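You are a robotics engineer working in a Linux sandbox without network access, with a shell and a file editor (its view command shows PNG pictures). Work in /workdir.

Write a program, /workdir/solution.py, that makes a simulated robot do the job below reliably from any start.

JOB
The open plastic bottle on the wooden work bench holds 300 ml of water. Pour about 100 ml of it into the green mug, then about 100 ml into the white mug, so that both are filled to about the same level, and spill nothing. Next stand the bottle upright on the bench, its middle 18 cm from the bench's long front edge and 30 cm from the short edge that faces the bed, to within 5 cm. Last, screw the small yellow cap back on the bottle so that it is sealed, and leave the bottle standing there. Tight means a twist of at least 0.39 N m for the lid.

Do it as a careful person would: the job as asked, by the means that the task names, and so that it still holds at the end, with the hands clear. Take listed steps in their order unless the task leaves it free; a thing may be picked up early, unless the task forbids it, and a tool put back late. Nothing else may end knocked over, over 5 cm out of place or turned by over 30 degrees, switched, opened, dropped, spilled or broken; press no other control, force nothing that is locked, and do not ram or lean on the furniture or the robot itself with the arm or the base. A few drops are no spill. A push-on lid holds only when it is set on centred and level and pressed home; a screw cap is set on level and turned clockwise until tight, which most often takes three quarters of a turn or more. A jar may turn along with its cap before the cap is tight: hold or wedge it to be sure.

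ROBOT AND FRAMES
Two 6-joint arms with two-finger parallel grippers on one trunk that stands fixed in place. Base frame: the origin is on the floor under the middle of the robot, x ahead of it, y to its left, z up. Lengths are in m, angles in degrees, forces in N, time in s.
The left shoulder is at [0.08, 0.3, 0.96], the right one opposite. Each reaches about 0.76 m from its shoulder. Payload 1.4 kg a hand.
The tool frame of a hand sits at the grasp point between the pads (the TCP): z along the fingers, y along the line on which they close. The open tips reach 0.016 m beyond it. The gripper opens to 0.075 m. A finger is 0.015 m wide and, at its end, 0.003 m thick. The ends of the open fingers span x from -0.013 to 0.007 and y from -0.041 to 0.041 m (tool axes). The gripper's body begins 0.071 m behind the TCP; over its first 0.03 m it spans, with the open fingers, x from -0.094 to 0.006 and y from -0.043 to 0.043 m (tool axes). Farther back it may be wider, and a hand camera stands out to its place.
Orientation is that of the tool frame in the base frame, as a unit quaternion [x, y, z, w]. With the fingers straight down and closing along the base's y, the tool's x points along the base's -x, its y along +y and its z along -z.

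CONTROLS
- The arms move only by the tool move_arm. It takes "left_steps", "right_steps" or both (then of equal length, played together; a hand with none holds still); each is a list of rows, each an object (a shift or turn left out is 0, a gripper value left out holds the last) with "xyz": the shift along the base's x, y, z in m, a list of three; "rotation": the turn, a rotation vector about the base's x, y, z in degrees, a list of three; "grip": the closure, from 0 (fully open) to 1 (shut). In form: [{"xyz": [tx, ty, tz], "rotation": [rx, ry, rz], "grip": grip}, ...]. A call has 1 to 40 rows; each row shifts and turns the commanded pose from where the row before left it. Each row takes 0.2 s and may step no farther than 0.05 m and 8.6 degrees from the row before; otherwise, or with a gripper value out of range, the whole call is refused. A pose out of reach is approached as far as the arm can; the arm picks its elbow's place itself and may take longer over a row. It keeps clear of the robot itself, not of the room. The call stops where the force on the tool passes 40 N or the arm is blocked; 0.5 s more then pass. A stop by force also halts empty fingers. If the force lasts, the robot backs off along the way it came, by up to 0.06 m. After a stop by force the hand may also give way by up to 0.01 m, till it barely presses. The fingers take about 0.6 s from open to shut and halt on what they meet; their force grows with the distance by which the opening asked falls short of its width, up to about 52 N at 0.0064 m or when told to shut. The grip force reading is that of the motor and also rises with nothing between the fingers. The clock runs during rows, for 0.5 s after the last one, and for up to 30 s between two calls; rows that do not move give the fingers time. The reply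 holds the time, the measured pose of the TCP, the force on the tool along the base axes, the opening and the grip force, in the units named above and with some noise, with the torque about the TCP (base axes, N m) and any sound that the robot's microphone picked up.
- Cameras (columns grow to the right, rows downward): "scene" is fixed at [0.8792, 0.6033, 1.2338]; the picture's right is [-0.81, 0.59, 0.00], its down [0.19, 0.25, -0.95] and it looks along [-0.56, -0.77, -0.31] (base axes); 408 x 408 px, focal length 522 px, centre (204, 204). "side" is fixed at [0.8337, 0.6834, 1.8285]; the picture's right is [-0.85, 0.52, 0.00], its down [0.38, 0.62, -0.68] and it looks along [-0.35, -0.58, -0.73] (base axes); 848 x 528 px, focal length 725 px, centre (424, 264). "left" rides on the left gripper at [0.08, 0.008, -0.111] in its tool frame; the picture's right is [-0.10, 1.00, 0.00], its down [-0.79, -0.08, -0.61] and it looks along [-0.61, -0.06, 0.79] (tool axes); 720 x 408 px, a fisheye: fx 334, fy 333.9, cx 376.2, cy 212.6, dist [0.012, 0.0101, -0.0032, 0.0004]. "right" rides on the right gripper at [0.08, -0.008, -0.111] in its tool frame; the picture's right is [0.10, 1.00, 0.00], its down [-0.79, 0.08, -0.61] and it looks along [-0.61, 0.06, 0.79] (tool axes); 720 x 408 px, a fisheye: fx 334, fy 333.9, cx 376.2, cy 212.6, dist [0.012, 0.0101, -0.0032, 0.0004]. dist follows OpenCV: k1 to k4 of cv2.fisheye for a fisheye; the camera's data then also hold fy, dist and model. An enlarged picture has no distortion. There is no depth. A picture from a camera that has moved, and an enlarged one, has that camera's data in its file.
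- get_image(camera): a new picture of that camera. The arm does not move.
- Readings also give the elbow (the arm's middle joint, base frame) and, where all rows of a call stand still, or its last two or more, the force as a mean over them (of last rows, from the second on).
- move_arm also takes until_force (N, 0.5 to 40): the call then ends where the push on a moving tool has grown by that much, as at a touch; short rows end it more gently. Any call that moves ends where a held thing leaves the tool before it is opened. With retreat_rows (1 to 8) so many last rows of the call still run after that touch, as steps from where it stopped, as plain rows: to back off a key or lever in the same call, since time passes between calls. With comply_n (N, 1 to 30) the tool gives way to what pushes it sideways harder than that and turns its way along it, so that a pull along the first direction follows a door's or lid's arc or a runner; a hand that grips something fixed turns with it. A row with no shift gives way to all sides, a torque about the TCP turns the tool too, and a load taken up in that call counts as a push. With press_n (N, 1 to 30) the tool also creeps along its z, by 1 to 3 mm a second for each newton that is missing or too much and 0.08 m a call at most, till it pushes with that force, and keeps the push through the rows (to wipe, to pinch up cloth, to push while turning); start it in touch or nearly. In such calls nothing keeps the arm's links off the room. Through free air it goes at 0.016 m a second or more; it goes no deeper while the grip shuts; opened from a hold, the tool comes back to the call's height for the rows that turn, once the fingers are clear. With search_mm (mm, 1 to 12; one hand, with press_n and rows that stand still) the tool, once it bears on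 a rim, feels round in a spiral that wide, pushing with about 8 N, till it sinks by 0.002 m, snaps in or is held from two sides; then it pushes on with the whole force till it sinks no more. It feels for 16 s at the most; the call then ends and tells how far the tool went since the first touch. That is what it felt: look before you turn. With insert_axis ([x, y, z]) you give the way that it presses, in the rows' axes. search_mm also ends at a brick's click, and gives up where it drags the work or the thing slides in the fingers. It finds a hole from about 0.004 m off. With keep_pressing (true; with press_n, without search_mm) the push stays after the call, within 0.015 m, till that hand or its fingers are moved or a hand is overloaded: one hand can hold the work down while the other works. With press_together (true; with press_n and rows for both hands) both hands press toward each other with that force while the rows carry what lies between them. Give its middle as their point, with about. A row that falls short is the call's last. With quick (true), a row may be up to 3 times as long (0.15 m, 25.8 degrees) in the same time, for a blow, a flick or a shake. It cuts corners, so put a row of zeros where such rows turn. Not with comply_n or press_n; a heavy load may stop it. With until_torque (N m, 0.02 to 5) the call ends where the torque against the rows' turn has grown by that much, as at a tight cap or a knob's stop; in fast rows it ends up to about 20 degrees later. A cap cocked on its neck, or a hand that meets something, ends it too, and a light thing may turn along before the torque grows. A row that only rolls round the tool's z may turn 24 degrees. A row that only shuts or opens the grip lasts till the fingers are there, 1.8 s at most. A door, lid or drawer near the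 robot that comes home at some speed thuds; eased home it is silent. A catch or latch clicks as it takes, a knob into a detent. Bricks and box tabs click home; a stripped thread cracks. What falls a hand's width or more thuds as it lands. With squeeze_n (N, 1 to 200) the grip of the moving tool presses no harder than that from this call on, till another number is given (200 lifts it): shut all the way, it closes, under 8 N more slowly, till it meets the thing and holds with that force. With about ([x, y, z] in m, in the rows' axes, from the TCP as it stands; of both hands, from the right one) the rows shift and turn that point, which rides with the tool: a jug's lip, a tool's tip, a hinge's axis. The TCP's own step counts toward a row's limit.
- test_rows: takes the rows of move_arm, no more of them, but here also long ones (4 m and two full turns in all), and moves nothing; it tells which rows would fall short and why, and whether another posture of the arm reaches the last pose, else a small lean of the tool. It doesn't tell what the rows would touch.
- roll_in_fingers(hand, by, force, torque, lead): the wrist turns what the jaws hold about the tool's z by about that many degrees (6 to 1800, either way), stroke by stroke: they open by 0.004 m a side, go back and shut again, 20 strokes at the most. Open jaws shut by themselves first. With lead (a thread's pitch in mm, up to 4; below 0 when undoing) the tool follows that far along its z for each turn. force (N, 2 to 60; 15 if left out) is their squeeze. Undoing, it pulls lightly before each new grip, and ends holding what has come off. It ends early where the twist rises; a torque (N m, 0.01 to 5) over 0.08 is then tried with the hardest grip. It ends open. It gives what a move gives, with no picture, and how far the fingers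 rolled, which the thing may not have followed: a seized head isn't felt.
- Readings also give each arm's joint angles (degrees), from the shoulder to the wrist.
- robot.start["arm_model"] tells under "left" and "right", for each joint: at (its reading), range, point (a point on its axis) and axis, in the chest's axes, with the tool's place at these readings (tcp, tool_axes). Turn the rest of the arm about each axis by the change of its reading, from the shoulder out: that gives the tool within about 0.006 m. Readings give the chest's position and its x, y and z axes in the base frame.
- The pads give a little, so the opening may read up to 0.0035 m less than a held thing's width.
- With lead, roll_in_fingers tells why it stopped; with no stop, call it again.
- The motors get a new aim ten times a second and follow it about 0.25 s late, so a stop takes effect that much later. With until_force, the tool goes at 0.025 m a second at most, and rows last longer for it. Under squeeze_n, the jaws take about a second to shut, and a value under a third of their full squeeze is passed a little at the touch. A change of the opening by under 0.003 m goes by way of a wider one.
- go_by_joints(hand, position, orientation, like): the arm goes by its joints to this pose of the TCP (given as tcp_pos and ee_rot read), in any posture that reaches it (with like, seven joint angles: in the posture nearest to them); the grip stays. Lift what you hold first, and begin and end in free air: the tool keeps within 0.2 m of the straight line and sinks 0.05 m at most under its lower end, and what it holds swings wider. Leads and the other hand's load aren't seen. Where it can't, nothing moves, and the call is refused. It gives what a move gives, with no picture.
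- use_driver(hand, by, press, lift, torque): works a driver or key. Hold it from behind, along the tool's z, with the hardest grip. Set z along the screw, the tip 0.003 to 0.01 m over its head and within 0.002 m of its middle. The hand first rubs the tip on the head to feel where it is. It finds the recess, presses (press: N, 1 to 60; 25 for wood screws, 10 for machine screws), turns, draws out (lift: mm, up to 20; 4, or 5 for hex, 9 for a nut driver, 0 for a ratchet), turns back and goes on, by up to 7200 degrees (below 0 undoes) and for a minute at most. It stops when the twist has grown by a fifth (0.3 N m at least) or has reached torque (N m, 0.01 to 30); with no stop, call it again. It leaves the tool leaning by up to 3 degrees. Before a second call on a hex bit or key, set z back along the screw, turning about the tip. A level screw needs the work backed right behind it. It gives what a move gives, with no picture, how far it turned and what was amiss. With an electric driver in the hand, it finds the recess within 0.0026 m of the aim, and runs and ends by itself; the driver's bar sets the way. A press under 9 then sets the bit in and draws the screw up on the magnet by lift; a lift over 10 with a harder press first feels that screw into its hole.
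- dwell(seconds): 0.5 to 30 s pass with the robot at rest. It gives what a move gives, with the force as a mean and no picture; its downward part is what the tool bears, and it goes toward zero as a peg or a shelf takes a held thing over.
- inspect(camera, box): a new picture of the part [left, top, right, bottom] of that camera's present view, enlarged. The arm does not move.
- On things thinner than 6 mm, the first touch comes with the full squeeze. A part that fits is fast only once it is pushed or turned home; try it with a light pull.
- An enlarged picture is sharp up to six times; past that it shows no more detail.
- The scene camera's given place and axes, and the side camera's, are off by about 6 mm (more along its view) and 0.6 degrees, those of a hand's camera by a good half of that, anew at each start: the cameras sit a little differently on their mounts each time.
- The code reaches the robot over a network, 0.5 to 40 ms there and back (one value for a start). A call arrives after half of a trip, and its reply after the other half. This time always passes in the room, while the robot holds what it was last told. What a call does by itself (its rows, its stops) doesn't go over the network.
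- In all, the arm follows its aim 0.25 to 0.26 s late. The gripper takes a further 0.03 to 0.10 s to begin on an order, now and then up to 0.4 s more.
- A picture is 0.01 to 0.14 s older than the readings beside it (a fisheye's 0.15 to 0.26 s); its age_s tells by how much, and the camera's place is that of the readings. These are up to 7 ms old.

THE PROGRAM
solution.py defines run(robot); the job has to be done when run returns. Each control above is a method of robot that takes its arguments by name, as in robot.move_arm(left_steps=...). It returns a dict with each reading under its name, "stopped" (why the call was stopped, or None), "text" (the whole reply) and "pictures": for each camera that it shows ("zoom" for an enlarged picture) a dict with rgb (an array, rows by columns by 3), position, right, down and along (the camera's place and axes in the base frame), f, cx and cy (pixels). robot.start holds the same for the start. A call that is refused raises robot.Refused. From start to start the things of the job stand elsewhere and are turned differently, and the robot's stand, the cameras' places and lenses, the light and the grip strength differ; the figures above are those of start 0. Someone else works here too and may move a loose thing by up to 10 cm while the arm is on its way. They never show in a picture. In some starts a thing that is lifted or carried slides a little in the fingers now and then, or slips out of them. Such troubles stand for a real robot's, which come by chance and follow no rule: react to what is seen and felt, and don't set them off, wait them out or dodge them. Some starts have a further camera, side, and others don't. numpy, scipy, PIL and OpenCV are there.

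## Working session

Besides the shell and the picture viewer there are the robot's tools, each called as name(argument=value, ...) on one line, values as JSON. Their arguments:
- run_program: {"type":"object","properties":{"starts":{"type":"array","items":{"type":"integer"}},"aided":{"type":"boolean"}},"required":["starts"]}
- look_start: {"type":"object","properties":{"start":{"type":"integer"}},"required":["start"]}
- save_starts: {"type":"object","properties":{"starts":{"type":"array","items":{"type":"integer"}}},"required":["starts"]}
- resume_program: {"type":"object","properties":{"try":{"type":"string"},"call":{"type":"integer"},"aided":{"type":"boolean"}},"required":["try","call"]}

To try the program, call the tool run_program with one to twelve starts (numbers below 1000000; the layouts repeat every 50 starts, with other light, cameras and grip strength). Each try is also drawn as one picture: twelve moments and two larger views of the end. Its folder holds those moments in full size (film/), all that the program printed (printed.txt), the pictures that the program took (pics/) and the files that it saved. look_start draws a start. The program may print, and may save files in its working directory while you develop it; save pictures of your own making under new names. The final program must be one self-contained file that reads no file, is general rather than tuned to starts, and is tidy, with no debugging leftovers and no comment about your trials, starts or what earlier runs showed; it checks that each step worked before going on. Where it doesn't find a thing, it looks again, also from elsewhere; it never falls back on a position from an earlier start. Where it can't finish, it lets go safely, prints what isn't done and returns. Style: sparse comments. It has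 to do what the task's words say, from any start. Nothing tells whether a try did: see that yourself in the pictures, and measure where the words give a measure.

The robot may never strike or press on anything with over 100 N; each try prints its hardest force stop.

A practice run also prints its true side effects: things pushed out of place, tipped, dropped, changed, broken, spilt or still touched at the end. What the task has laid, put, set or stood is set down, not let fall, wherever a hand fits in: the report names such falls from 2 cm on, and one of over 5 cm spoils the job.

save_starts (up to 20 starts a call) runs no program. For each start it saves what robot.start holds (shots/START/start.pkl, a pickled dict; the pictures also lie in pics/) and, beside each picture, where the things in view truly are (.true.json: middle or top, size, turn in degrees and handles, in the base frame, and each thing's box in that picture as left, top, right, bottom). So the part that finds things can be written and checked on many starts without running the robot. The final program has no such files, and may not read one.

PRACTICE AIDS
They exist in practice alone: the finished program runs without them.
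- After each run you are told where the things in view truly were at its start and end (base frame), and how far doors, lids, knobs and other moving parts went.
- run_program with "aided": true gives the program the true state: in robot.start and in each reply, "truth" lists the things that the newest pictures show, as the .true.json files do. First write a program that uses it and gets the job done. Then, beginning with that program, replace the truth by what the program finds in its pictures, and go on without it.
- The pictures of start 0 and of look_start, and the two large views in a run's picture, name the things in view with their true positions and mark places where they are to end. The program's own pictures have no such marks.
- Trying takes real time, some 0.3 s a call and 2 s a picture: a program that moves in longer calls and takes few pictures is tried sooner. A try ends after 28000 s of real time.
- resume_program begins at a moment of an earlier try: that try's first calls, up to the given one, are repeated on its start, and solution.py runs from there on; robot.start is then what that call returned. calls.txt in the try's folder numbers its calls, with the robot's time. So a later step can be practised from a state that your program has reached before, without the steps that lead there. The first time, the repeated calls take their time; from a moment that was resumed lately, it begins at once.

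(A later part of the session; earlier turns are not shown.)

run_program(starts=[248,236,213,221,201,203,204,205,206,208,209,210], aided=true)

```text
start 248: the program ran to its end; ended at 479 s after 418 calls; force stops 0; side effects: none; picture: runs/024_start248/film.png
truly, at the start (base frame, m): water bottle middle [0.474, 0.17, 0.866], turned 67.0 degrees; mug middle [0.476, 0.306, 0.807], turned 75.0 degrees; mug middle [0.411, -0.158, 0.807], turned 84.0 degrees; front of the bench top [0.41, 0.5, 0.76], turned -90.0 degrees; purple sleep mask middle [0.651, 0.33, 0.763], its own corners [[0.619, 0.405, 0.763], [0.591, 0.274, 0.763], [0.678, 0.258, 0.763], [0.705, 0.385, 0.763]], 91% lying open; lid middle [0.64, 0.13, 0.766], turned -90.0 degrees; purple sleep mask middle [0.646, 0.6, 0.763], its own corners [[0.59, 0.66, 0.763], [0.609, 0.528, 0.763], [0.696, 0.541, 0.763], [0.678, 0.67, 0.763]], 91% lying open; blue sleep mask middle [0.798, 0.267, 0.768], its own corners [[0.847, 0.269, 0.763], [0.847, 0.269, 0.768], [0.762, 0.29, 0.768], [0.762, 0.291, 0.763]], 46% lying open
truly, at the end (base frame, m): water bottle middle [0.452, 0.054, 0.866], turned 31.0 degrees; mug middle [0.476, 0.306, 0.807], turned 75.0 degrees; mug middle [0.411, -0.158, 0.807], turned 84.0 degrees; front of the bench top [0.41, 0.5, 0.76], turned -90.0 degrees; lid middle [0.452, 0.054, 0.97], turned -45.0 degrees
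truly, parts that move: right bench drawer slides from 0 (shut) to 390 (open) mm: 0 at the start, 0 to 0 on the way, 0 at the end; upper mask drawer slides from 0 (shut) to 170 (open) mm: 0 at the start, 0 to 0 on the way, 0 at the end; lower mask drawer slides from 0 (shut) to 170 (open) mm: 0 at the start, 0 to 0 on the way, 0 at the end
The green mug holds about 99 ml, going by its waterline.
The white mug holds about 100 ml, going by the bottle's tilt.
The cap is tight, at a twist of about 0.69 N m.
The bottle stands 0.9 cm from its place.

start 236: the program ran to its end; ended at 416 s after 404 calls; force stops 0; side effects: none; picture: runs/024_start236/film.png
truly, at the start (base frame, m): water bottle middle [0.529, -0.055, 0.866], turned -37.0 degrees; mug middle [0.381, 0.254, 0.807], turned 150.0 degrees; mug middle [0.507, -0.241, 0.807], turned 143.0 degrees; front of the bench top [0.41, 0.45, 0.76], turned -90.0 degrees; purple sleep mask middle [0.651, 0.28, 0.763], its own corners [[0.619, 0.355, 0.763], [0.591, 0.224, 0.763], [0.678, 0.208, 0.763], [0.705, 0.335, 0.763]], 91% lying open; lid middle [0.64, 0.08, 0.766], turned -90.0 degrees; purple sleep mask middle [0.646, 0.55, 0.763], its own corners [[0.59, 0.61, 0.763], [0.609, 0.478, 0.763], [0.696, 0.491, 0.763], [0.678, 0.62, 0.763]], 91% lying open; blue sleep mask middle [0.798, 0.217, 0.768], its own corners [[0.847, 0.219, 0.763], [0.847, 0.219, 0.768], [0.762, 0.24, 0.768], [0.762, 0.241, 0.763]], 46% lying open
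truly, at the end (base frame, m): water bottle middle [0.461, -0.001, 0.866], turned -33.0 degrees; mug middle [0.381, 0.254, 0.807], turned 150.0 degrees; mug middle [0.507, -0.241, 0.807], turned 143.0 degrees; front of the bench top [0.41, 0.45, 0.76], turned -90.0 degrees; lid middle [0.461, -0.001, 0.97], turned -41.0 degrees
truly, parts that move: upper mask drawer slides from 0 (shut) to 170 (open) mm: 0 at the start, 0 to 0 on the way, 0 at the end; lower mask drawer slides from 0 (shut) to 170 (open) mm: 0 at the start, 0 to 0 on the way, 0 at the end
The green mug holds about 96 ml, going by its waterline.
The white mug holds about 95 ml, going by its waterline.
The cap is tight, at a twist of about 0.73 N m.
The bottle stands 0.4 cm from its place.

start 213: the program ran to its end; ended at 461 s after 418 calls; force stops 0; side effects: none; picture: runs/024_start213/film.png
truly, at the start (base frame, m): water bottle middle [0.575, 0.11, 0.866], turned 3.0 degrees; mug middle [0.443, 0.111, 0.807], turned -139.0 degrees; mug middle [0.51, -0.178, 0.807], turned 140.0 degrees; front of the bench top [0.46, 0.45, 0.76], turned -90.0 degrees; right bench drawer middle [0.578, 0.229, 0.646], slid to 0.0 (shut 0.0, open 0.39); purple sleep mask middle [0.701, 0.28, 0.763], its own corners [[0.669, 0.355, 0.763], [0.641, 0.224, 0.763], [0.728, 0.208, 0.763], [0.755, 0.335, 0.763]], 91% lying open; lid middle [0.69, 0.08, 0.766], turned -90.0 degrees; purple sleep mask middle [0.696, 0.55, 0.763], its own corners [[0.64, 0.61, 0.763], [0.659, 0.478, 0.763], [0.746, 0.491, 0.763], [0.728, 0.62, 0.763]], 91% lying open
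truly, at the end (base frame, m): water bottle middle [0.515, 0.005, 0.866], turned -73.0 degrees; mug middle [0.443, 0.111, 0.807], turned -139.0 degrees; mug middle [0.51, -0.178, 0.807], turned 140.0 degrees; front of the bench top [0.46, 0.45, 0.76], turned -90.0 degrees; lid middle [0.515, 0.005, 0.97], turned -25.0 degrees
truly, parts that move: right bench drawer slides from 0 (shut) to 390 (open) mm: 0 at the start, 0 to 0 on the way, 0 at the end; upper mask drawer slides from 0 (shut) to 170 (open) mm: 0 at the start, 0 to 0 on the way, 0 at the end; lower mask drawer slides from 0 (shut) to 170 (open) mm: 0 at the start, 0 to 0 on the way, 0 at the end
Trouble: the cap does not show where it was.
The green mug holds about 106 ml, going by its waterline.
The white mug holds about 103 ml, going by the bottle's tilt.
The cap is tight, at a twist of about 0.68 N m.
The bottle stands 0.4 cm from its place.

start 221: the program ran to its end; ended at 502 s after 500 calls; force stops 0; side effects: none; picture: runs/024_start221/film.png
truly, at the start (base frame, m): water bottle middle [0.514, 0.063, 0.866], turned -169.0 degrees; mug middle [0.539, 0.281, 0.807], turned 39.0 degrees; mug middle [0.474, -0.23, 0.807], turned 116.0 degrees; front of the bench top [0.51, 0.45, 0.76], turned -90.0 degrees; purple sleep mask middle [0.751, 0.28, 0.763], its own corners [[0.719, 0.355, 0.763], [0.691, 0.224, 0.763], [0.778, 0.208, 0.763], [0.805, 0.335, 0.763]], 91% lying open; lid middle [0.74, 0.08, 0.766], turned -90.0 degrees; purple sleep mask middle [0.746, 0.55, 0.763], its own corners [[0.69, 0.61, 0.763], [0.709, 0.478, 0.763], [0.796, 0.491, 0.763], [0.778, 0.62, 0.763]], 91% lying open
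truly, at the end (base frame, m): water bottle middle [0.564, 0.003, 0.866], turned -162.0 degrees; mug middle [0.539, 0.281, 0.807], turned 39.0 degrees; mug middle [0.474, -0.23, 0.807], turned 116.0 degrees; front of the bench top [0.51, 0.45, 0.76], turned -90.0 degrees; lid middle [0.564, 0.003, 0.97], turned -8.0 degrees
truly, parts that move: right bench drawer slides from 0 (shut) to 390 (open) mm: 0 at the start, 0 to 0 on the way, 0 at the end; left bench drawer slides from 0 (shut) to 390 (open) mm: 0 at the start, 0 to 0 on the way, 0 at the end; upper mask drawer slides from 0 (shut) to 170 (open) mm: 0 at the start, 0 to 0 on the way, 0 at the end; lower mask drawer slides from 0 (shut) to 170 (open) mm: 0 at the start, 0 to 0 on the way, 0 at the end
The green mug holds about 105 ml, going by its waterline.
The white mug holds about 104 ml, going by its waterline.
The cap is tight, at a twist of about 0.69 N m.
The bottle stands 0.3 cm from its place.

start 201: the program ran to its end; ended at 816 s after 725 calls; force stops 0; side effects: none; picture: runs/024_start201/film.png
truly, at the start (base frame, m): water bottle middle [0.532, -0.145, 0.866], turned -133.0 degrees; mug middle [0.347, 0.26, 0.807], turned 139.0 degrees; mug middle [0.414, -0.229, 0.807], turned -94.0 degrees; front of the bench top [0.41, 0.4, 0.76], turned -90.0 degrees; purple sleep mask middle [0.651, 0.23, 0.763], its own corners [[0.619, 0.305, 0.763], [0.591, 0.174, 0.763], [0.678, 0.158, 0.763], [0.705, 0.285, 0.763]], 91% lying open; right bench drawer middle [0.528, 0.179, 0.646], slid to 0.0 (shut 0.0, open 0.39); purple sleep mask middle [0.646, 0.5, 0.763], its own corners [[0.59, 0.56, 0.763], [0.609, 0.428, 0.763], [0.696, 0.441, 0.763], [0.678,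 0.57, 0.763]], 91% lying open; lid middle [0.64, 0.03, 0.766], turned -90.0 degrees; blue sleep mask middle [0.798, 0.167, 0.768], its own corners [[0.847, 0.169, 0.763], [0.847, 0.169, 0.768], [0.762, 0.19, 0.768], [0.762, 0.191, 0.763]], 46% lying open
truly, at the end (base frame, m): water bottle middle [0.469, -0.046, 0.866], turned -45.0 degrees; mug middle [0.347, 0.26, 0.807], turned 139.0 degrees; mug middle [0.414, -0.229, 0.807], turned -94.0 degrees; front of the bench top [0.41, 0.4, 0.76], turned -90.0 degrees; lid middle [0.469, -0.046, 0.97], turned -28.0 degrees
truly, parts that move: right bench drawer slides from 0 (shut) to 390 (open) mm: 0 at the start, 0 to 0 on the way, 0 at the end; upper mask drawer slides from 0 (shut) to 170 (open) mm: 0 at the start, 0 to 0 on the way, 0 at the end; lower mask drawer slides from 0 (shut) to 170 (open) mm: 0 at the start, 0 to 0 on the way, 0 at the end
The green mug holds about 106 ml, going by its waterline.
The white mug holds about 109 ml, going by its waterline.
Trouble: the fingers have missed the cap.
Trouble: the fingers have missed the cap.
Trouble: the fingers have missed the cap.
Trouble: a move was stopped: stopped in row 1 (right hand): the held thing left the tool; the commanded pose is now the measured one.
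The cap is tight, at a twist of about 0.72 N m.
The bottle stands 0.7 cm from its place.

start 203: the program ran to its end; ended at 402 s after 389 calls; force stops 0; side effects: none; picture: runs/024_start203/film.png
truly, at the start (base frame, m): water bottle middle [0.53, -0.094, 0.866], turned -13.0 degrees; mug middle [0.442, 0.212, 0.807], turned -139.0 degrees; mug middle [0.585, -0.218, 0.807], turned -91.0 degrees; front of the bench top [0.46, 0.45, 0.76], turned -90.0 degrees; purple sleep mask middle [0.701, 0.28, 0.763], its own corners [[0.669, 0.355, 0.763], [0.641, 0.224, 0.763], [0.728, 0.208, 0.763], [0.755, 0.335, 0.763]], 91% lying open; lid middle [0.69, 0.08, 0.766], turned -90.0 degrees; purple sleep mask middle [0.696, 0.55, 0.763], its own corners [[0.64, 0.61, 0.763], [0.659, 0.478, 0.763], [0.746, 0.491, 0.763], [0.728, 0.62, 0.763]], 91% lying open
truly, at the end (base frame, m): water bottle middle [0.512, -0.001, 0.866], turned 9.0 degrees; mug middle [0.442, 0.212, 0.807], turned -139.0 degrees; mug middle [0.585, -0.218, 0.807], turned -91.0 degrees; front of the bench top [0.46, 0.45, 0.76], turned -90.0 degrees; lid middle [0.512, -0.001, 0.97], turned -32.0 degrees
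truly, parts that move: right bench drawer slides from 0 (shut) to 390 (open) mm: 0 at the start, 0 to 0 on the way, 0 at the end; upper mask drawer slides from 0 (shut) to 170 (open) mm: 0 at the start, 0 to 0 on the way, 0 at the end; lower mask drawer slides from 0 (shut) to 170 (open) mm: 0 at the start, 0 to 0 on the way, 0 at the end
The green mug holds about 99 ml, going by its waterline.
The white mug holds about 99 ml, going by its waterline.
The cap is tight, at a twist of about 0.72 N m.
The bottle stands 0.3 cm from its place.

start 204: the program ran to its end; ended at 616 s after 547 calls; force stops 0; side effects: none; picture: runs/024_start204/film.png
truly, at the start (base frame, m): water bottle middle [0.513, -0.121, 0.866], turned 126.0 degrees; mug middle [0.369, 0.251, 0.807], turned -124.0 degrees; mug middle [0.464, -0.272, 0.807], turned -114.0 degrees; front of the bench top [0.41, 0.4, 0.76], turned -90.0 degrees; purple sleep mask middle [0.651, 0.23, 0.763], its own corners [[0.619, 0.305, 0.763], [0.591, 0.174, 0.763], [0.678, 0.158, 0.763], [0.705, 0.285, 0.763]], 91% lying open; right bench drawer middle [0.528, 0.179, 0.646], slid to 0.0 (shut 0.0, open 0.39); purple sleep mask middle [0.646, 0.5, 0.763], its own corners [[0.59, 0.56, 0.763], [0.609, 0.428, 0.763], [0.696, 0.441, 0.763], [0.678, 0.57, 0.763]], 91% lying open; lid middle [0.64, 0.03, 0.766], turned -90.0 degrees; blue sleep mask middle [0.798, 0.167, 0.768], its own corners [[0.847, 0.169, 0.763], [0.847, 0.169, 0.768], [0.762, 0.19, 0.768], [0.762, 0.191, 0.763]], 46% lying open
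truly, at the end (base frame, m): water bottle middle [0.464, -0.05, 0.866], turned 155.0 degrees; mug middle [0.422, 0.24, 0.807], turned -120.0 degrees; mug middle [0.464, -0.272, 0.807], turned -114.0 degrees; front of the bench top [0.41, 0.4, 0.76], turned -90.0 degrees; lid middle [0.464, -0.05, 0.97], turned -41.0 degrees
truly, parts that move: right bench drawer slides from 0 (shut) to 390 (open) mm: 0 at the start, 0 to 0 on the way, 0 at the end; upper mask drawer slides from 0 (shut) to 170 (open) mm: 0 at the start, 0 to 0 on the way, 0 at the end; lower mask drawer slides from 0 (shut) to 170 (open) mm: 0 at the start, 0 to 0 on the way, 0 at the end
Trouble: the green mug does not show where it was.
The green mug holds about 111 ml, going by its waterline.
Trouble: this grip gives no way to pour into the white mug.
The white mug holds about 109 ml, going by its waterline.
The cap is tight, at a twist of about 0.72 N m.
The bottle stands 0.3 cm from its place.

start 205: the program ran to its end; ended at 443 s after 409 calls; force stops 0; side effects: none; picture: runs/024_start205/film.png
truly, at the start (base frame, m): water bottle middle [0.472, -0.076, 0.866], turned 3.0 degrees; mug middle [0.369, 0.236, 0.807], turned -88.0 degrees; mug middle [0.439, -0.195, 0.807], turned -103.0 degrees; front of the bench top [0.41, 0.45, 0.76], turned -90.0 degrees; purple sleep mask middle [0.651, 0.28, 0.763], its own corners [[0.619, 0.355, 0.763], [0.591, 0.224, 0.763], [0.678, 0.208, 0.763], [0.705, 0.335, 0.763]], 91% lying open; lid middle [0.64, 0.08, 0.766], turned -90.0 degrees; purple sleep mask middle [0.646, 0.55, 0.763], its own corners [[0.59, 0.61, 0.763], [0.609, 0.478, 0.763], [0.696, 0.491, 0.763], [0.678, 0.62, 0.763]], 91% lying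 open; blue sleep mask middle [0.798, 0.217, 0.768], its own corners [[0.847, 0.219, 0.763], [0.847, 0.219, 0.768], [0.762, 0.24, 0.768], [0.762, 0.241, 0.763]], 46% lying open
truly, at the end (base frame, m): water bottle middle [0.46, 0.003, 0.866], turned 23.0 degrees; mug middle [0.369, 0.236, 0.807], turned -88.0 degrees; mug middle [0.439, -0.195, 0.807], turned -103.0 degrees; front of the bench top [0.41, 0.45, 0.76], turned -90.0 degrees; lid middle [0.46, 0.003, 0.97], turned -42.0 degrees
truly, parts that move: right bench drawer slides from 0 (shut) to 390 (open) mm: 0 at the start, 0 to 0 on the way, 0 at the end; upper mask drawer slides from 0 (shut) to 170 (open) mm: 0 at the start, 0 to 0 on the way, 0 at the end; lower mask drawer slides from 0 (shut) to 170 (open) mm: 0 at the start, 0 to 0 on the way, 0 at the end
The green mug holds about 102 ml, going by its waterline.
The white mug holds about 104 ml, going by its waterline.
The cap is tight, at a twist of about 0.69 N m.
The bottle stands 0.4 cm from its place.

start 206: the program ran to its end; ended at 486 s after 481 calls; force stops 0; side effects: none; picture: runs/024_start206/film.png
truly, at the start (base frame, m): water bottle middle [0.562, -0.09, 0.866], turned -98.0 degrees; mug middle [0.544, 0.26, 0.807], turned -158.0 degrees; mug middle [0.545, -0.225, 0.807], turned 74.0 degrees; front of the bench top [0.46, 0.45, 0.76], turned -90.0 degrees; purple sleep mask middle [0.701, 0.28, 0.763], its own corners [[0.669, 0.355, 0.763], [0.641, 0.224, 0.763], [0.728, 0.208, 0.763], [0.755, 0.335, 0.763]], 91% lying open; lid middle [0.69, 0.08, 0.766], turned -90.0 degrees; purple sleep mask middle [0.696, 0.55, 0.763], its own corners [[0.64, 0.61, 0.763], [0.659, 0.478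, 0.763], [0.746, 0.491, 0.763], [0.728, 0.62, 0.763]], 91% lying open
truly, at the end (base frame, m): water bottle middle [0.513, 0.0, 0.866], turned -81.0 degrees; mug middle [0.544, 0.26, 0.807], turned -158.0 degrees; mug middle [0.545, -0.225, 0.807], turned 74.0 degrees; front of the bench top [0.46, 0.45, 0.76], turned -90.0 degrees; lid middle [0.513, 0.0, 0.97], turned -37.0 degrees
truly, parts that move: right bench drawer slides from 0 (shut) to 390 (open) mm: 0 at the start, 0 to 0 on the way, 0 at the end; upper mask drawer slides from 0 (shut) to 170 (open) mm: 0 at the start, 0 to 0 on the way, 0 at the end; lower mask drawer slides from 0 (shut) to 170 (open) mm: 0 at the start, 0 to 0 on the way, 0 at the end
The green mug holds about 110 ml, going by its waterline.
The white mug holds about 108 ml, going by its waterline.
The cap is tight, at a twist of about 0.69 N m.
The bottle stands 0.5 cm from its place.

start 208: the program ran to its end; ended at 425 s after 395 calls; force stops 0; side effects: none; picture: runs/024_start208/film.png
truly, at the start (base frame, m): water bottle middle [0.545, -0.129, 0.866], turned 86.0 degrees; mug middle [0.463, 0.228, 0.807], turned 103.0 degrees; mug middle [0.464, -0.271, 0.807], turned -109.0 degrees; front of the bench top [0.46, 0.4, 0.76], turned -90.0 degrees; purple sleep mask middle [0.701, 0.23, 0.763], its own corners [[0.669, 0.305, 0.763], [0.641, 0.174, 0.763], [0.728, 0.158, 0.763], [0.755, 0.285, 0.763]], 91% lying open; purple sleep mask middle [0.696, 0.5, 0.763], its own corners [[0.64, 0.56, 0.763], [0.659, 0.428, 0.763], [0.746, 0.441, 0.763], [0.728, 0.57, 0.763]], 91% lying open; lid middle [0.69, 0.03, 0.766], turned -90.0 degrees
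truly, at the end (base frame, m): water bottle middle [0.511, -0.05, 0.866], turned 124.0 degrees; mug middle [0.463, 0.228, 0.807], turned 103.0 degrees; mug middle [0.464, -0.271, 0.807], turned -108.0 degrees; front of the bench top [0.46, 0.4, 0.76], turned -90.0 degrees; lid middle [0.511, -0.05, 0.97], turned -24.0 degrees
truly, parts that move: right bench drawer slides from 0 (shut) to 390 (open) mm: 0 at the start, 0 to 0 on the way, 0 at the end; upper mask drawer slides from 0 (shut) to 170 (open) mm: 0 at the start, 0 to 0 on the way, 0 at the end; lower mask drawer slides from 0 (shut) to 170 (open) mm: 0 at the start, 0 to 0 on the way, 0 at the end
The green mug holds about 105 ml, going by its waterline.
The white mug holds about 104 ml, going by its waterline.
The cap is tight, at a twist of about 0.70 N m.
The bottle stands 0.2 cm from its place.

start 209: the program ran to its end; ended at 744 s after 678 calls; force stops 0; side effects: none; picture: runs/024_start209/film.png
truly, at the start (base frame, m): water bottle middle [0.542, 0.039, 0.866], turned -87.0 degrees; mug middle [0.408, 0.185, 0.807], turned -59.0 degrees; mug middle [0.535, -0.225, 0.807], turned 33.0 degrees; front of the bench top [0.46, 0.4, 0.76], turned -90.0 degrees; right bench drawer middle [0.578, 0.179, 0.646], slid to 0.0 (shut 0.0, open 0.39); purple sleep mask middle [0.701, 0.23, 0.763], its own corners [[0.669, 0.305, 0.763], [0.641, 0.174, 0.763], [0.728, 0.158, 0.763], [0.755, 0.285, 0.763]], 91% lying open; purple sleep mask middle [0.696, 0.5, 0.763], its own corners [[0.64, 0.56, 0.763], [0.659, 0.428, 0.763], [0.746, 0.441, 0.763], [0.728, 0.57, 0.763]], 91% lying open; lid middle [0.69, 0.03, 0.766], turned -90.0 degrees
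truly, at the end (base frame, m): water bottle middle [0.512, -0.054, 0.866], turned -100.0 degrees; mug middle [0.408, 0.185, 0.807], turned -59.0 degrees; mug middle [0.535, -0.225, 0.807], turned 33.0 degrees; front of the bench top [0.46, 0.4, 0.76], turned -90.0 degrees; lid middle [0.512, -0.054, 0.97], turned -19.0 degrees
truly, parts that move: right bench drawer slides from 0 (shut) to 390 (open) mm: 0 at the start, 0 to 0 on the way, 0 at the end; upper mask drawer slides from 0 (shut) to 170 (open) mm: 0 at the start, 0 to 0 on the way, 0 at the end; lower mask drawer slides from 0 (shut) to 170 (open) mm: 0 at the start, 0 to 0 on the way, 0 at the end
The green mug holds about 106 ml, going by its waterline.
Trouble: the bottle has slipped in the fingers.
Trouble: the bottle has slipped in the fingers.
Trouble: this grip gives no way to pour into the white mug.
The white mug holds about 108 ml, going by its waterline.
Trouble: the cap does not go onto the neck.
The cap is tight, at a twist of about 0.68 N m.
The bottle stands 0.5 cm from its place.

start 210: the program ran to its end; ended at 453 s after 441 calls; force stops 0; side effects: none; picture: runs/024_start210/film.png
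truly, at the start (base frame, m): water bottle middle [0.563, 0.071, 0.866], turned -37.0 degrees; mug middle [0.477, 0.252, 0.807], turned 98.0 degrees; mug middle [0.571, -0.222, 0.807], turned 59.0 degrees; front of the bench top [0.46, 0.4, 0.76], turned -90.0 degrees; purple sleep mask middle [0.701, 0.23, 0.763], its own corners [[0.669, 0.305, 0.763], [0.641, 0.174, 0.763], [0.728, 0.158, 0.763], [0.755, 0.285, 0.763]], 91% lying open; purple sleep mask middle [0.696, 0.5, 0.763], its own corners [[0.64, 0.56, 0.763], [0.659, 0.428, 0.763], [0.746, 0.441, 0.763], [0.728, 0.57, 0.763]], 91% lying open; lid middle [0.69, 0.03, 0.766], turned -90.0 degrees
truly, at the end (base frame, m): water bottle middle [0.509, -0.056, 0.866], turned -43.0 degrees; mug middle [0.476, 0.252, 0.807], turned 97.0 degrees; mug middle [0.571, -0.222, 0.807], turned 59.0 degrees; front of the bench top [0.46, 0.4, 0.76], turned -90.0 degrees; lid middle [0.509, -0.056, 0.97], turned -21.0 degrees
truly, parts that move: right bench drawer slides from 0 (shut) to 390 (open) mm: 0 at the start, 0 to 0 on the way, 0 at the end; upper mask drawer slides from 0 (shut) to 170 (open) mm: 0 at the start, 0 to 0 on the way, 0 at the end; lower mask drawer slides from 0 (shut) to 170 (open) mm: 0 at the start, 0 to 0 on the way, 0 at the end
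The green mug holds about 98 ml, going by its waterline.
The white mug holds about 101 ml, going by its waterline.
Trouble: the bottle has slipped in the fingers.
The cap is tight, at a twist of about 0.71 N m.
The bottle stands 0.8 cm from its place.
```

```bash
cd /workdir; cp -r src tmp/src_024; for r in 248 213; do grep -E "level|fill" runs/024_start$r/say.txt | tail -22 | cut -c1-56; done; grep -A3 alarm runs/024*/say.txt | cut -c10-150
```

```text
  level 123 132.8 86.7224 86.7276 66.6582 0.04 [ 0.0004 
  level 125 133.6 86.8524 86.8247 70.0187 0.0404 [0.0003
  level 127 134.3 86.9824 86.826 73.0176 0.0329 [0.0003 
  level 130 135.2 87.1124 86.7626 76.8595 0.0401 [0.0002
  level 132 136.0 87.2424 87.2608 83.3265 0.038 [0.0003 
  level 134 136.8 87.3724 87.502 87.3247 0.0383 [ 0.0005
  level 136 137.6 87.5024 87.4886 89.696 0.0464 [ 0.0004
  level 138 138.4 87.6324 87.4491 99.5433 0.0392 [0.0005
  level 141 140.9 78.6324 79.6763 99.2125 0.0502 [-0.000
fill white mug right [300.  45.]
  level 238 258.4 86.0244 85.4568 None 0.0096 [ 0.002  -
  level 240 259.2 86.5244 86.0714 None 0.0052 [ 0.0025 -
  level 242 260.0 87.0244 86.6563 None 0.0024 [ 0.0021 -
  level 244 260.8 87.5244 87.3656 None 0.0045 [ 0.0016 -
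  level 247 261.6 88.0244 87.9012 None 0.0013 [ 0.0005 -
  level 249 262.4 88.5244 88.2745 None 0.004 [ 0.0007 -0
  level 251 263.4 89.0244 88.9323 None 0.0052 [ 0.0009 -
  level 253 264.3 89.5244 88.9303 None 0.0041 [ 0.001  -
  level 256 265.2 90.0244 89.5464 None 0.0069 [ 0.0014 -
  level 258 266.1 90.5244 90.3393 None 0.0063 [ 0.0016 -
  level 260 267.1 91.0244 91.0165 117.8104 0.0172 [ 0.00
  level 263 269.6 82.0244 82.2183 None 0.0071 [0.0003 0.
  level 214 226.9 89.3552 88.8336 None 0.003 [ 0.0006 -0
  level 216 227.8 89.8552 89.0955 None 0.0024 [-0.0002 -
  level 219 228.6 90.3552 89.4142 None 0.0038 [-0.0014 -
  level 221 229.4 90.8552 90.2728 None 0.005 [-0.0014  0
  level 223 230.2 91.3552 90.7805 None 0.0038 [-0.0012 -
  level 225 231.0 91.8552 91.2139 None 0.0062 [-0.0018  
  level 228 231.8 92.3552 91.5361 None 0.0089 [-0.0011  
  level 230 232.7 92.8552 92.5616 35.7227 0.0213 [-0.001
  level 232 233.5 93.3552 92.7812 45.7836 0.0181 [-0.   
  level 234 234.5 93.767 93.4372 54.6903 0.0165 [-0.0001
  level 237 235.4 93.9213 93.4496 60.0922 0.0169 [-0.000
  level 239 236.2 94.0673 93.4536 65.8207 0.0162 [-0.000
  level 241 237.0 94.2069 93.4528 71.2782 0.0127 [-0.000
  level 243 237.8 94.3369 93.8768 77.8229 0.0208 [-0.000
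  level 246 238.6 94.4669 93.8729 82.0613 0.0183 [-0.000
  level 248 239.4 94.5969 93.8635 86.4685 0.021 [-0.0004
  level 250 240.2 94.7269 93.952 88.4936 0.0281 [-0.0004
  level 252 241.0 94.8569 94.6113 87.8832 0.0155 [0.0007
  level 254 241.8 94.9869 94.615 92.0499 0.0173 [0.0007 
  level 256 242.6 95.1169 94.6163 97.864 0.0198 [0.0007 
  level 258 243.4 95.2469 94.6172 150.774 0.0113 [0.0007
  level 261 246.1 86.2469 86.9945 None 0.0057 [0.0038 0.
start213/say.txt:  alarm cap [0.698  0.0908] (0.81, 18)
start213/say.txt-TROUBLE 33 56.1 the cap does not show where it was
start213/say.txt-  review 38 2 (0.84, 1) (0.86, 1) (0.63, 3) (0.73, 2)
start213/say.txt-  sight label [0.5746 0.1084 0.76  ] [0.5776 0.1094 0.761 ] 0.7812 1.0 1
```

```bash
cd /workdir; grep -E "TROUBLE|regrip|descend|^cap|seat|hover|press|^grip|sight ring|sight cap" runs/024_start201/say.txt | tail -52 | cut -c1-150
```

```text
  regrip [ 0.4655 -0.0436  0.9695] 0.0304 51.8 <[0.465, -0.044, 0.973] 0 -129>
  sight ring [ 0.4655 -0.0436  0.764 ] [ 0.4646 -0.0406  0.7655] 0.7969 1.0 1
  regrip [ 0.4653 -0.0435  0.9703] 0.0301 52.3 <[0.465, -0.045, 0.973] 1 -143>
  sight ring [ 0.4653 -0.0435  0.7648] [ 0.4638 -0.0406  0.7661] 0.7812 1.0 1
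  regrip [ 0.4645 -0.0435  0.9709] 0.0304 51.7 <[0.465, -0.046, 0.973] 1 -158>
  sight ring [ 0.4645 -0.0435  0.7654] [ 0.4639 -0.0456  0.7646] 0.7812 1.0 1
  regrip [ 0.4634 -0.044   0.9705] 0.0301 51.8 <[0.464, -0.046, 0.973] 1 -172>
  sight ring [ 0.4634 -0.044   0.765 ] [ 0.4633 -0.0461  0.7644] 0.7344 1.0 1
  regrip [ 0.4627 -0.0444  0.9703] 0.0304 52.1 <[0.463, -0.046, 0.973] 2 175>
  sight ring [ 0.4627 -0.0444  0.7648] [ 0.4625 -0.0475  0.7642] 0.6875 1.0 1
  regrip [ 0.4617 -0.045   0.9703] 0.0301 51.4 <[0.462, -0.046, 0.973] 2 161>
  sight ring [ 0.4617 -0.045   0.7648] [ 0.4621 -0.0467  0.7651] 0.625 1.0 1
  regrip [ 0.4616 -0.0454  0.9709] 0.0304 52.3 <[0.462, -0.046, 0.973] 2 147>
  sight ring [ 0.4616 -0.0454  0.7654] [ 0.4613 -0.0458  0.7654] 0.6094 1.0 1
  regrip [ 0.4611 -0.0456  0.9709] 0.0304 51.9 <[0.461, -0.047, 0.973] 3 133>
  sight ring [ 0.4611 -0.0456  0.7654] [ 0.4602 -0.046   0.7661] 0.6094 1.0 1
  regrip [ 0.4601 -0.046   0.9716] 0.0304 52.0 <[0.461, -0.048, 0.973] 3 119>
  sight ring [ 0.4601 -0.046   0.7661] [ 0.4604 -0.0476  0.7653] 0.6406 1.0 1
  regrip [ 0.4598 -0.0461  0.9711] 0.0304 51.5 <[0.46, -0.048, 0.973] 3 106>
  sight ring [ 0.4598 -0.0461  0.7656] [ 0.4565 -0.0388  0.7687] 0.7188 1.0 3
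  regrip [ 0.4584 -0.0458  0.9724] 0.0304 51.7 <[0.46, -0.048, 0.972] 3 94>
  sight ring [ 0.4584 -0.0458  0.7669] [ 0.4592 -0.0461  0.766 ] 0.6094 1.0 1
  regrip [ 0.459  -0.0455  0.9716] 0.0301 51.5 <[0.46, -0.048, 0.972] 3 79>
  sight ring [ 0.459  -0.0455  0.7661] [ 0.4565 -0.0394  0.7677] 0.6719 1.0 3
  regrip [ 0.4582 -0.045   0.9718] 0.0301 52.1 <[0.46, -0.048, 0.972] 3 66>
  sight ring [ 0.4582 -0.045   0.7663] [ 0.4558 -0.0381  0.7683] 0.7031 1.0 3
  regrip [ 0.4576 -0.0444  0.9723] 0.0294 52.5 <[0.46, -0.048, 0.972] 3 56>
  sight ring [ 0.4576 -0.0444  0.7668] [ 0.4575 -0.0417  0.7672] 0.6719 1.0 1
  regrip [ 0.4581 -0.0439  0.9722] 0.0297 51.4 <[0.46, -0.048, 0.972] 3 44>
  sight ring [ 0.4581 -0.0439  0.7667] [ 0.4591 -0.0457  0.7662] 0.6094 1.0 1
  regrip [ 0.4586 -0.0439  0.9721] 0.0301 51.5 <[0.46, -0.048, 0.972] 3 31>
  sight ring [ 0.4586 -0.0439  0.7666] [ 0.4592 -0.0455  0.766 ] 0.6719 1.0 1
  regrip [ 0.4587 -0.044   0.9718] 0.0 40.2 <[0.465, -0.055, 0.971] 3 -6>
  sight cap [ 0.4587 -0.044   0.9718] [ 0.4616 -0.0526  0.9669] 0.5375 1.0 21
TROUBLE 526 557.0 the fingers have missed the cap
grip left 0.0598 33.9 <[0.473, -0.047, 0.866] 0 -49>
  sight ring [ 0.4715 -0.0473  0.7663] [ 0.4758 -0.0467  0.7663] 0.625 1.0 1
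  regrip [ 0.4753 -0.0484  0.9722] 0.0 25.8 <[0.476, -0.053, 0.971] 2 -5>
  sight cap [ 0.4753 -0.0484  0.9722] [ 0.4759 -0.0469  0.963 ] 0.9875 1.0 4
TROUBLE 570 614.8 the fingers have missed the cap
grip left 0.0602 28.8 <[0.473, -0.045, 0.867] 0 -48>
  sight ring [ 0.4717 -0.0459  0.7667] [ 0.4756 -0.0447  0.7664] 0.625 1.0 1
  regrip [ 0.475  -0.0467  0.9724] 0.0 40.3 <[0.475, -0.05, 0.971] 2 -4>
  sight cap [ 0.475  -0.0467  0.9724] [ 0.4756 -0.045   0.9631] 0.95 1.0 2
TROUBLE 612 670.4 the fingers have missed the cap
grip left 0.0602 29.0 <[0.472, -0.044, 0.867] 0 -46>
  sight ring [ 0.4716 -0.0444  0.7669] [ 0.4749 -0.0436  0.7662] 0.625 1.0 1
  regrip [ 0.4744 -0.0453  0.972 ] 0.0297 52.5 <[0.472, -0.044, 0.97] 0 1>
TROUBLE 667 737.2 a move was stopped: stopped in row 1 (right hand): the held thing left the tool; the commanded pose is now the measured one
grip left 0.0602 29.0 <[0.472, -0.044, 0.867] 0 -45>
  sight ring [ 0.4726 -0.0445  0.7665] [ 0.4749 -0.0443  0.7663] 0.625 1.0 1
  regrip [ 0.4747 -0.0452  0.972 ] 0.0297 52.1 <[0.473, -0.045, 0.97] 0 -25>
```

```bash
cd /workdir; ls; ls runs | tail -20; wc -l src/*.py; cat build.sh
```

```text
__pycache__
build.sh
ck.sh
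dev.py
lay.py
mont.py
pics
runs
shots
solution.py
src
start0
tmp
023_start211
023_start213
023_start219
023_start224
023_start229
023_start236
023_start245
023_start248
024_start201
024_start203
024_start204
024_start205
024_start206
024_start208
024_start209
024_start210
024_start213
024_start221
024_start236
024_start248
   100 src/arm.py
    54 src/devlog.py
   336 src/find.py
   133 src/kin.py
   175 src/pic.py
   303 src/plan.py
    75 src/see.py
   631 src/task.py
   269 src/ways.py
  2076 total
#!/bin/bash
cd /workdir; cat src/kin.py src/arm.py src/pic.py src/find.py src/plan.py src/ways.py $(ls src/see.py src/task.py 2>/dev/null) src/devlog.py "$@" > solution.py; python3 -m py_compile solution.py
```

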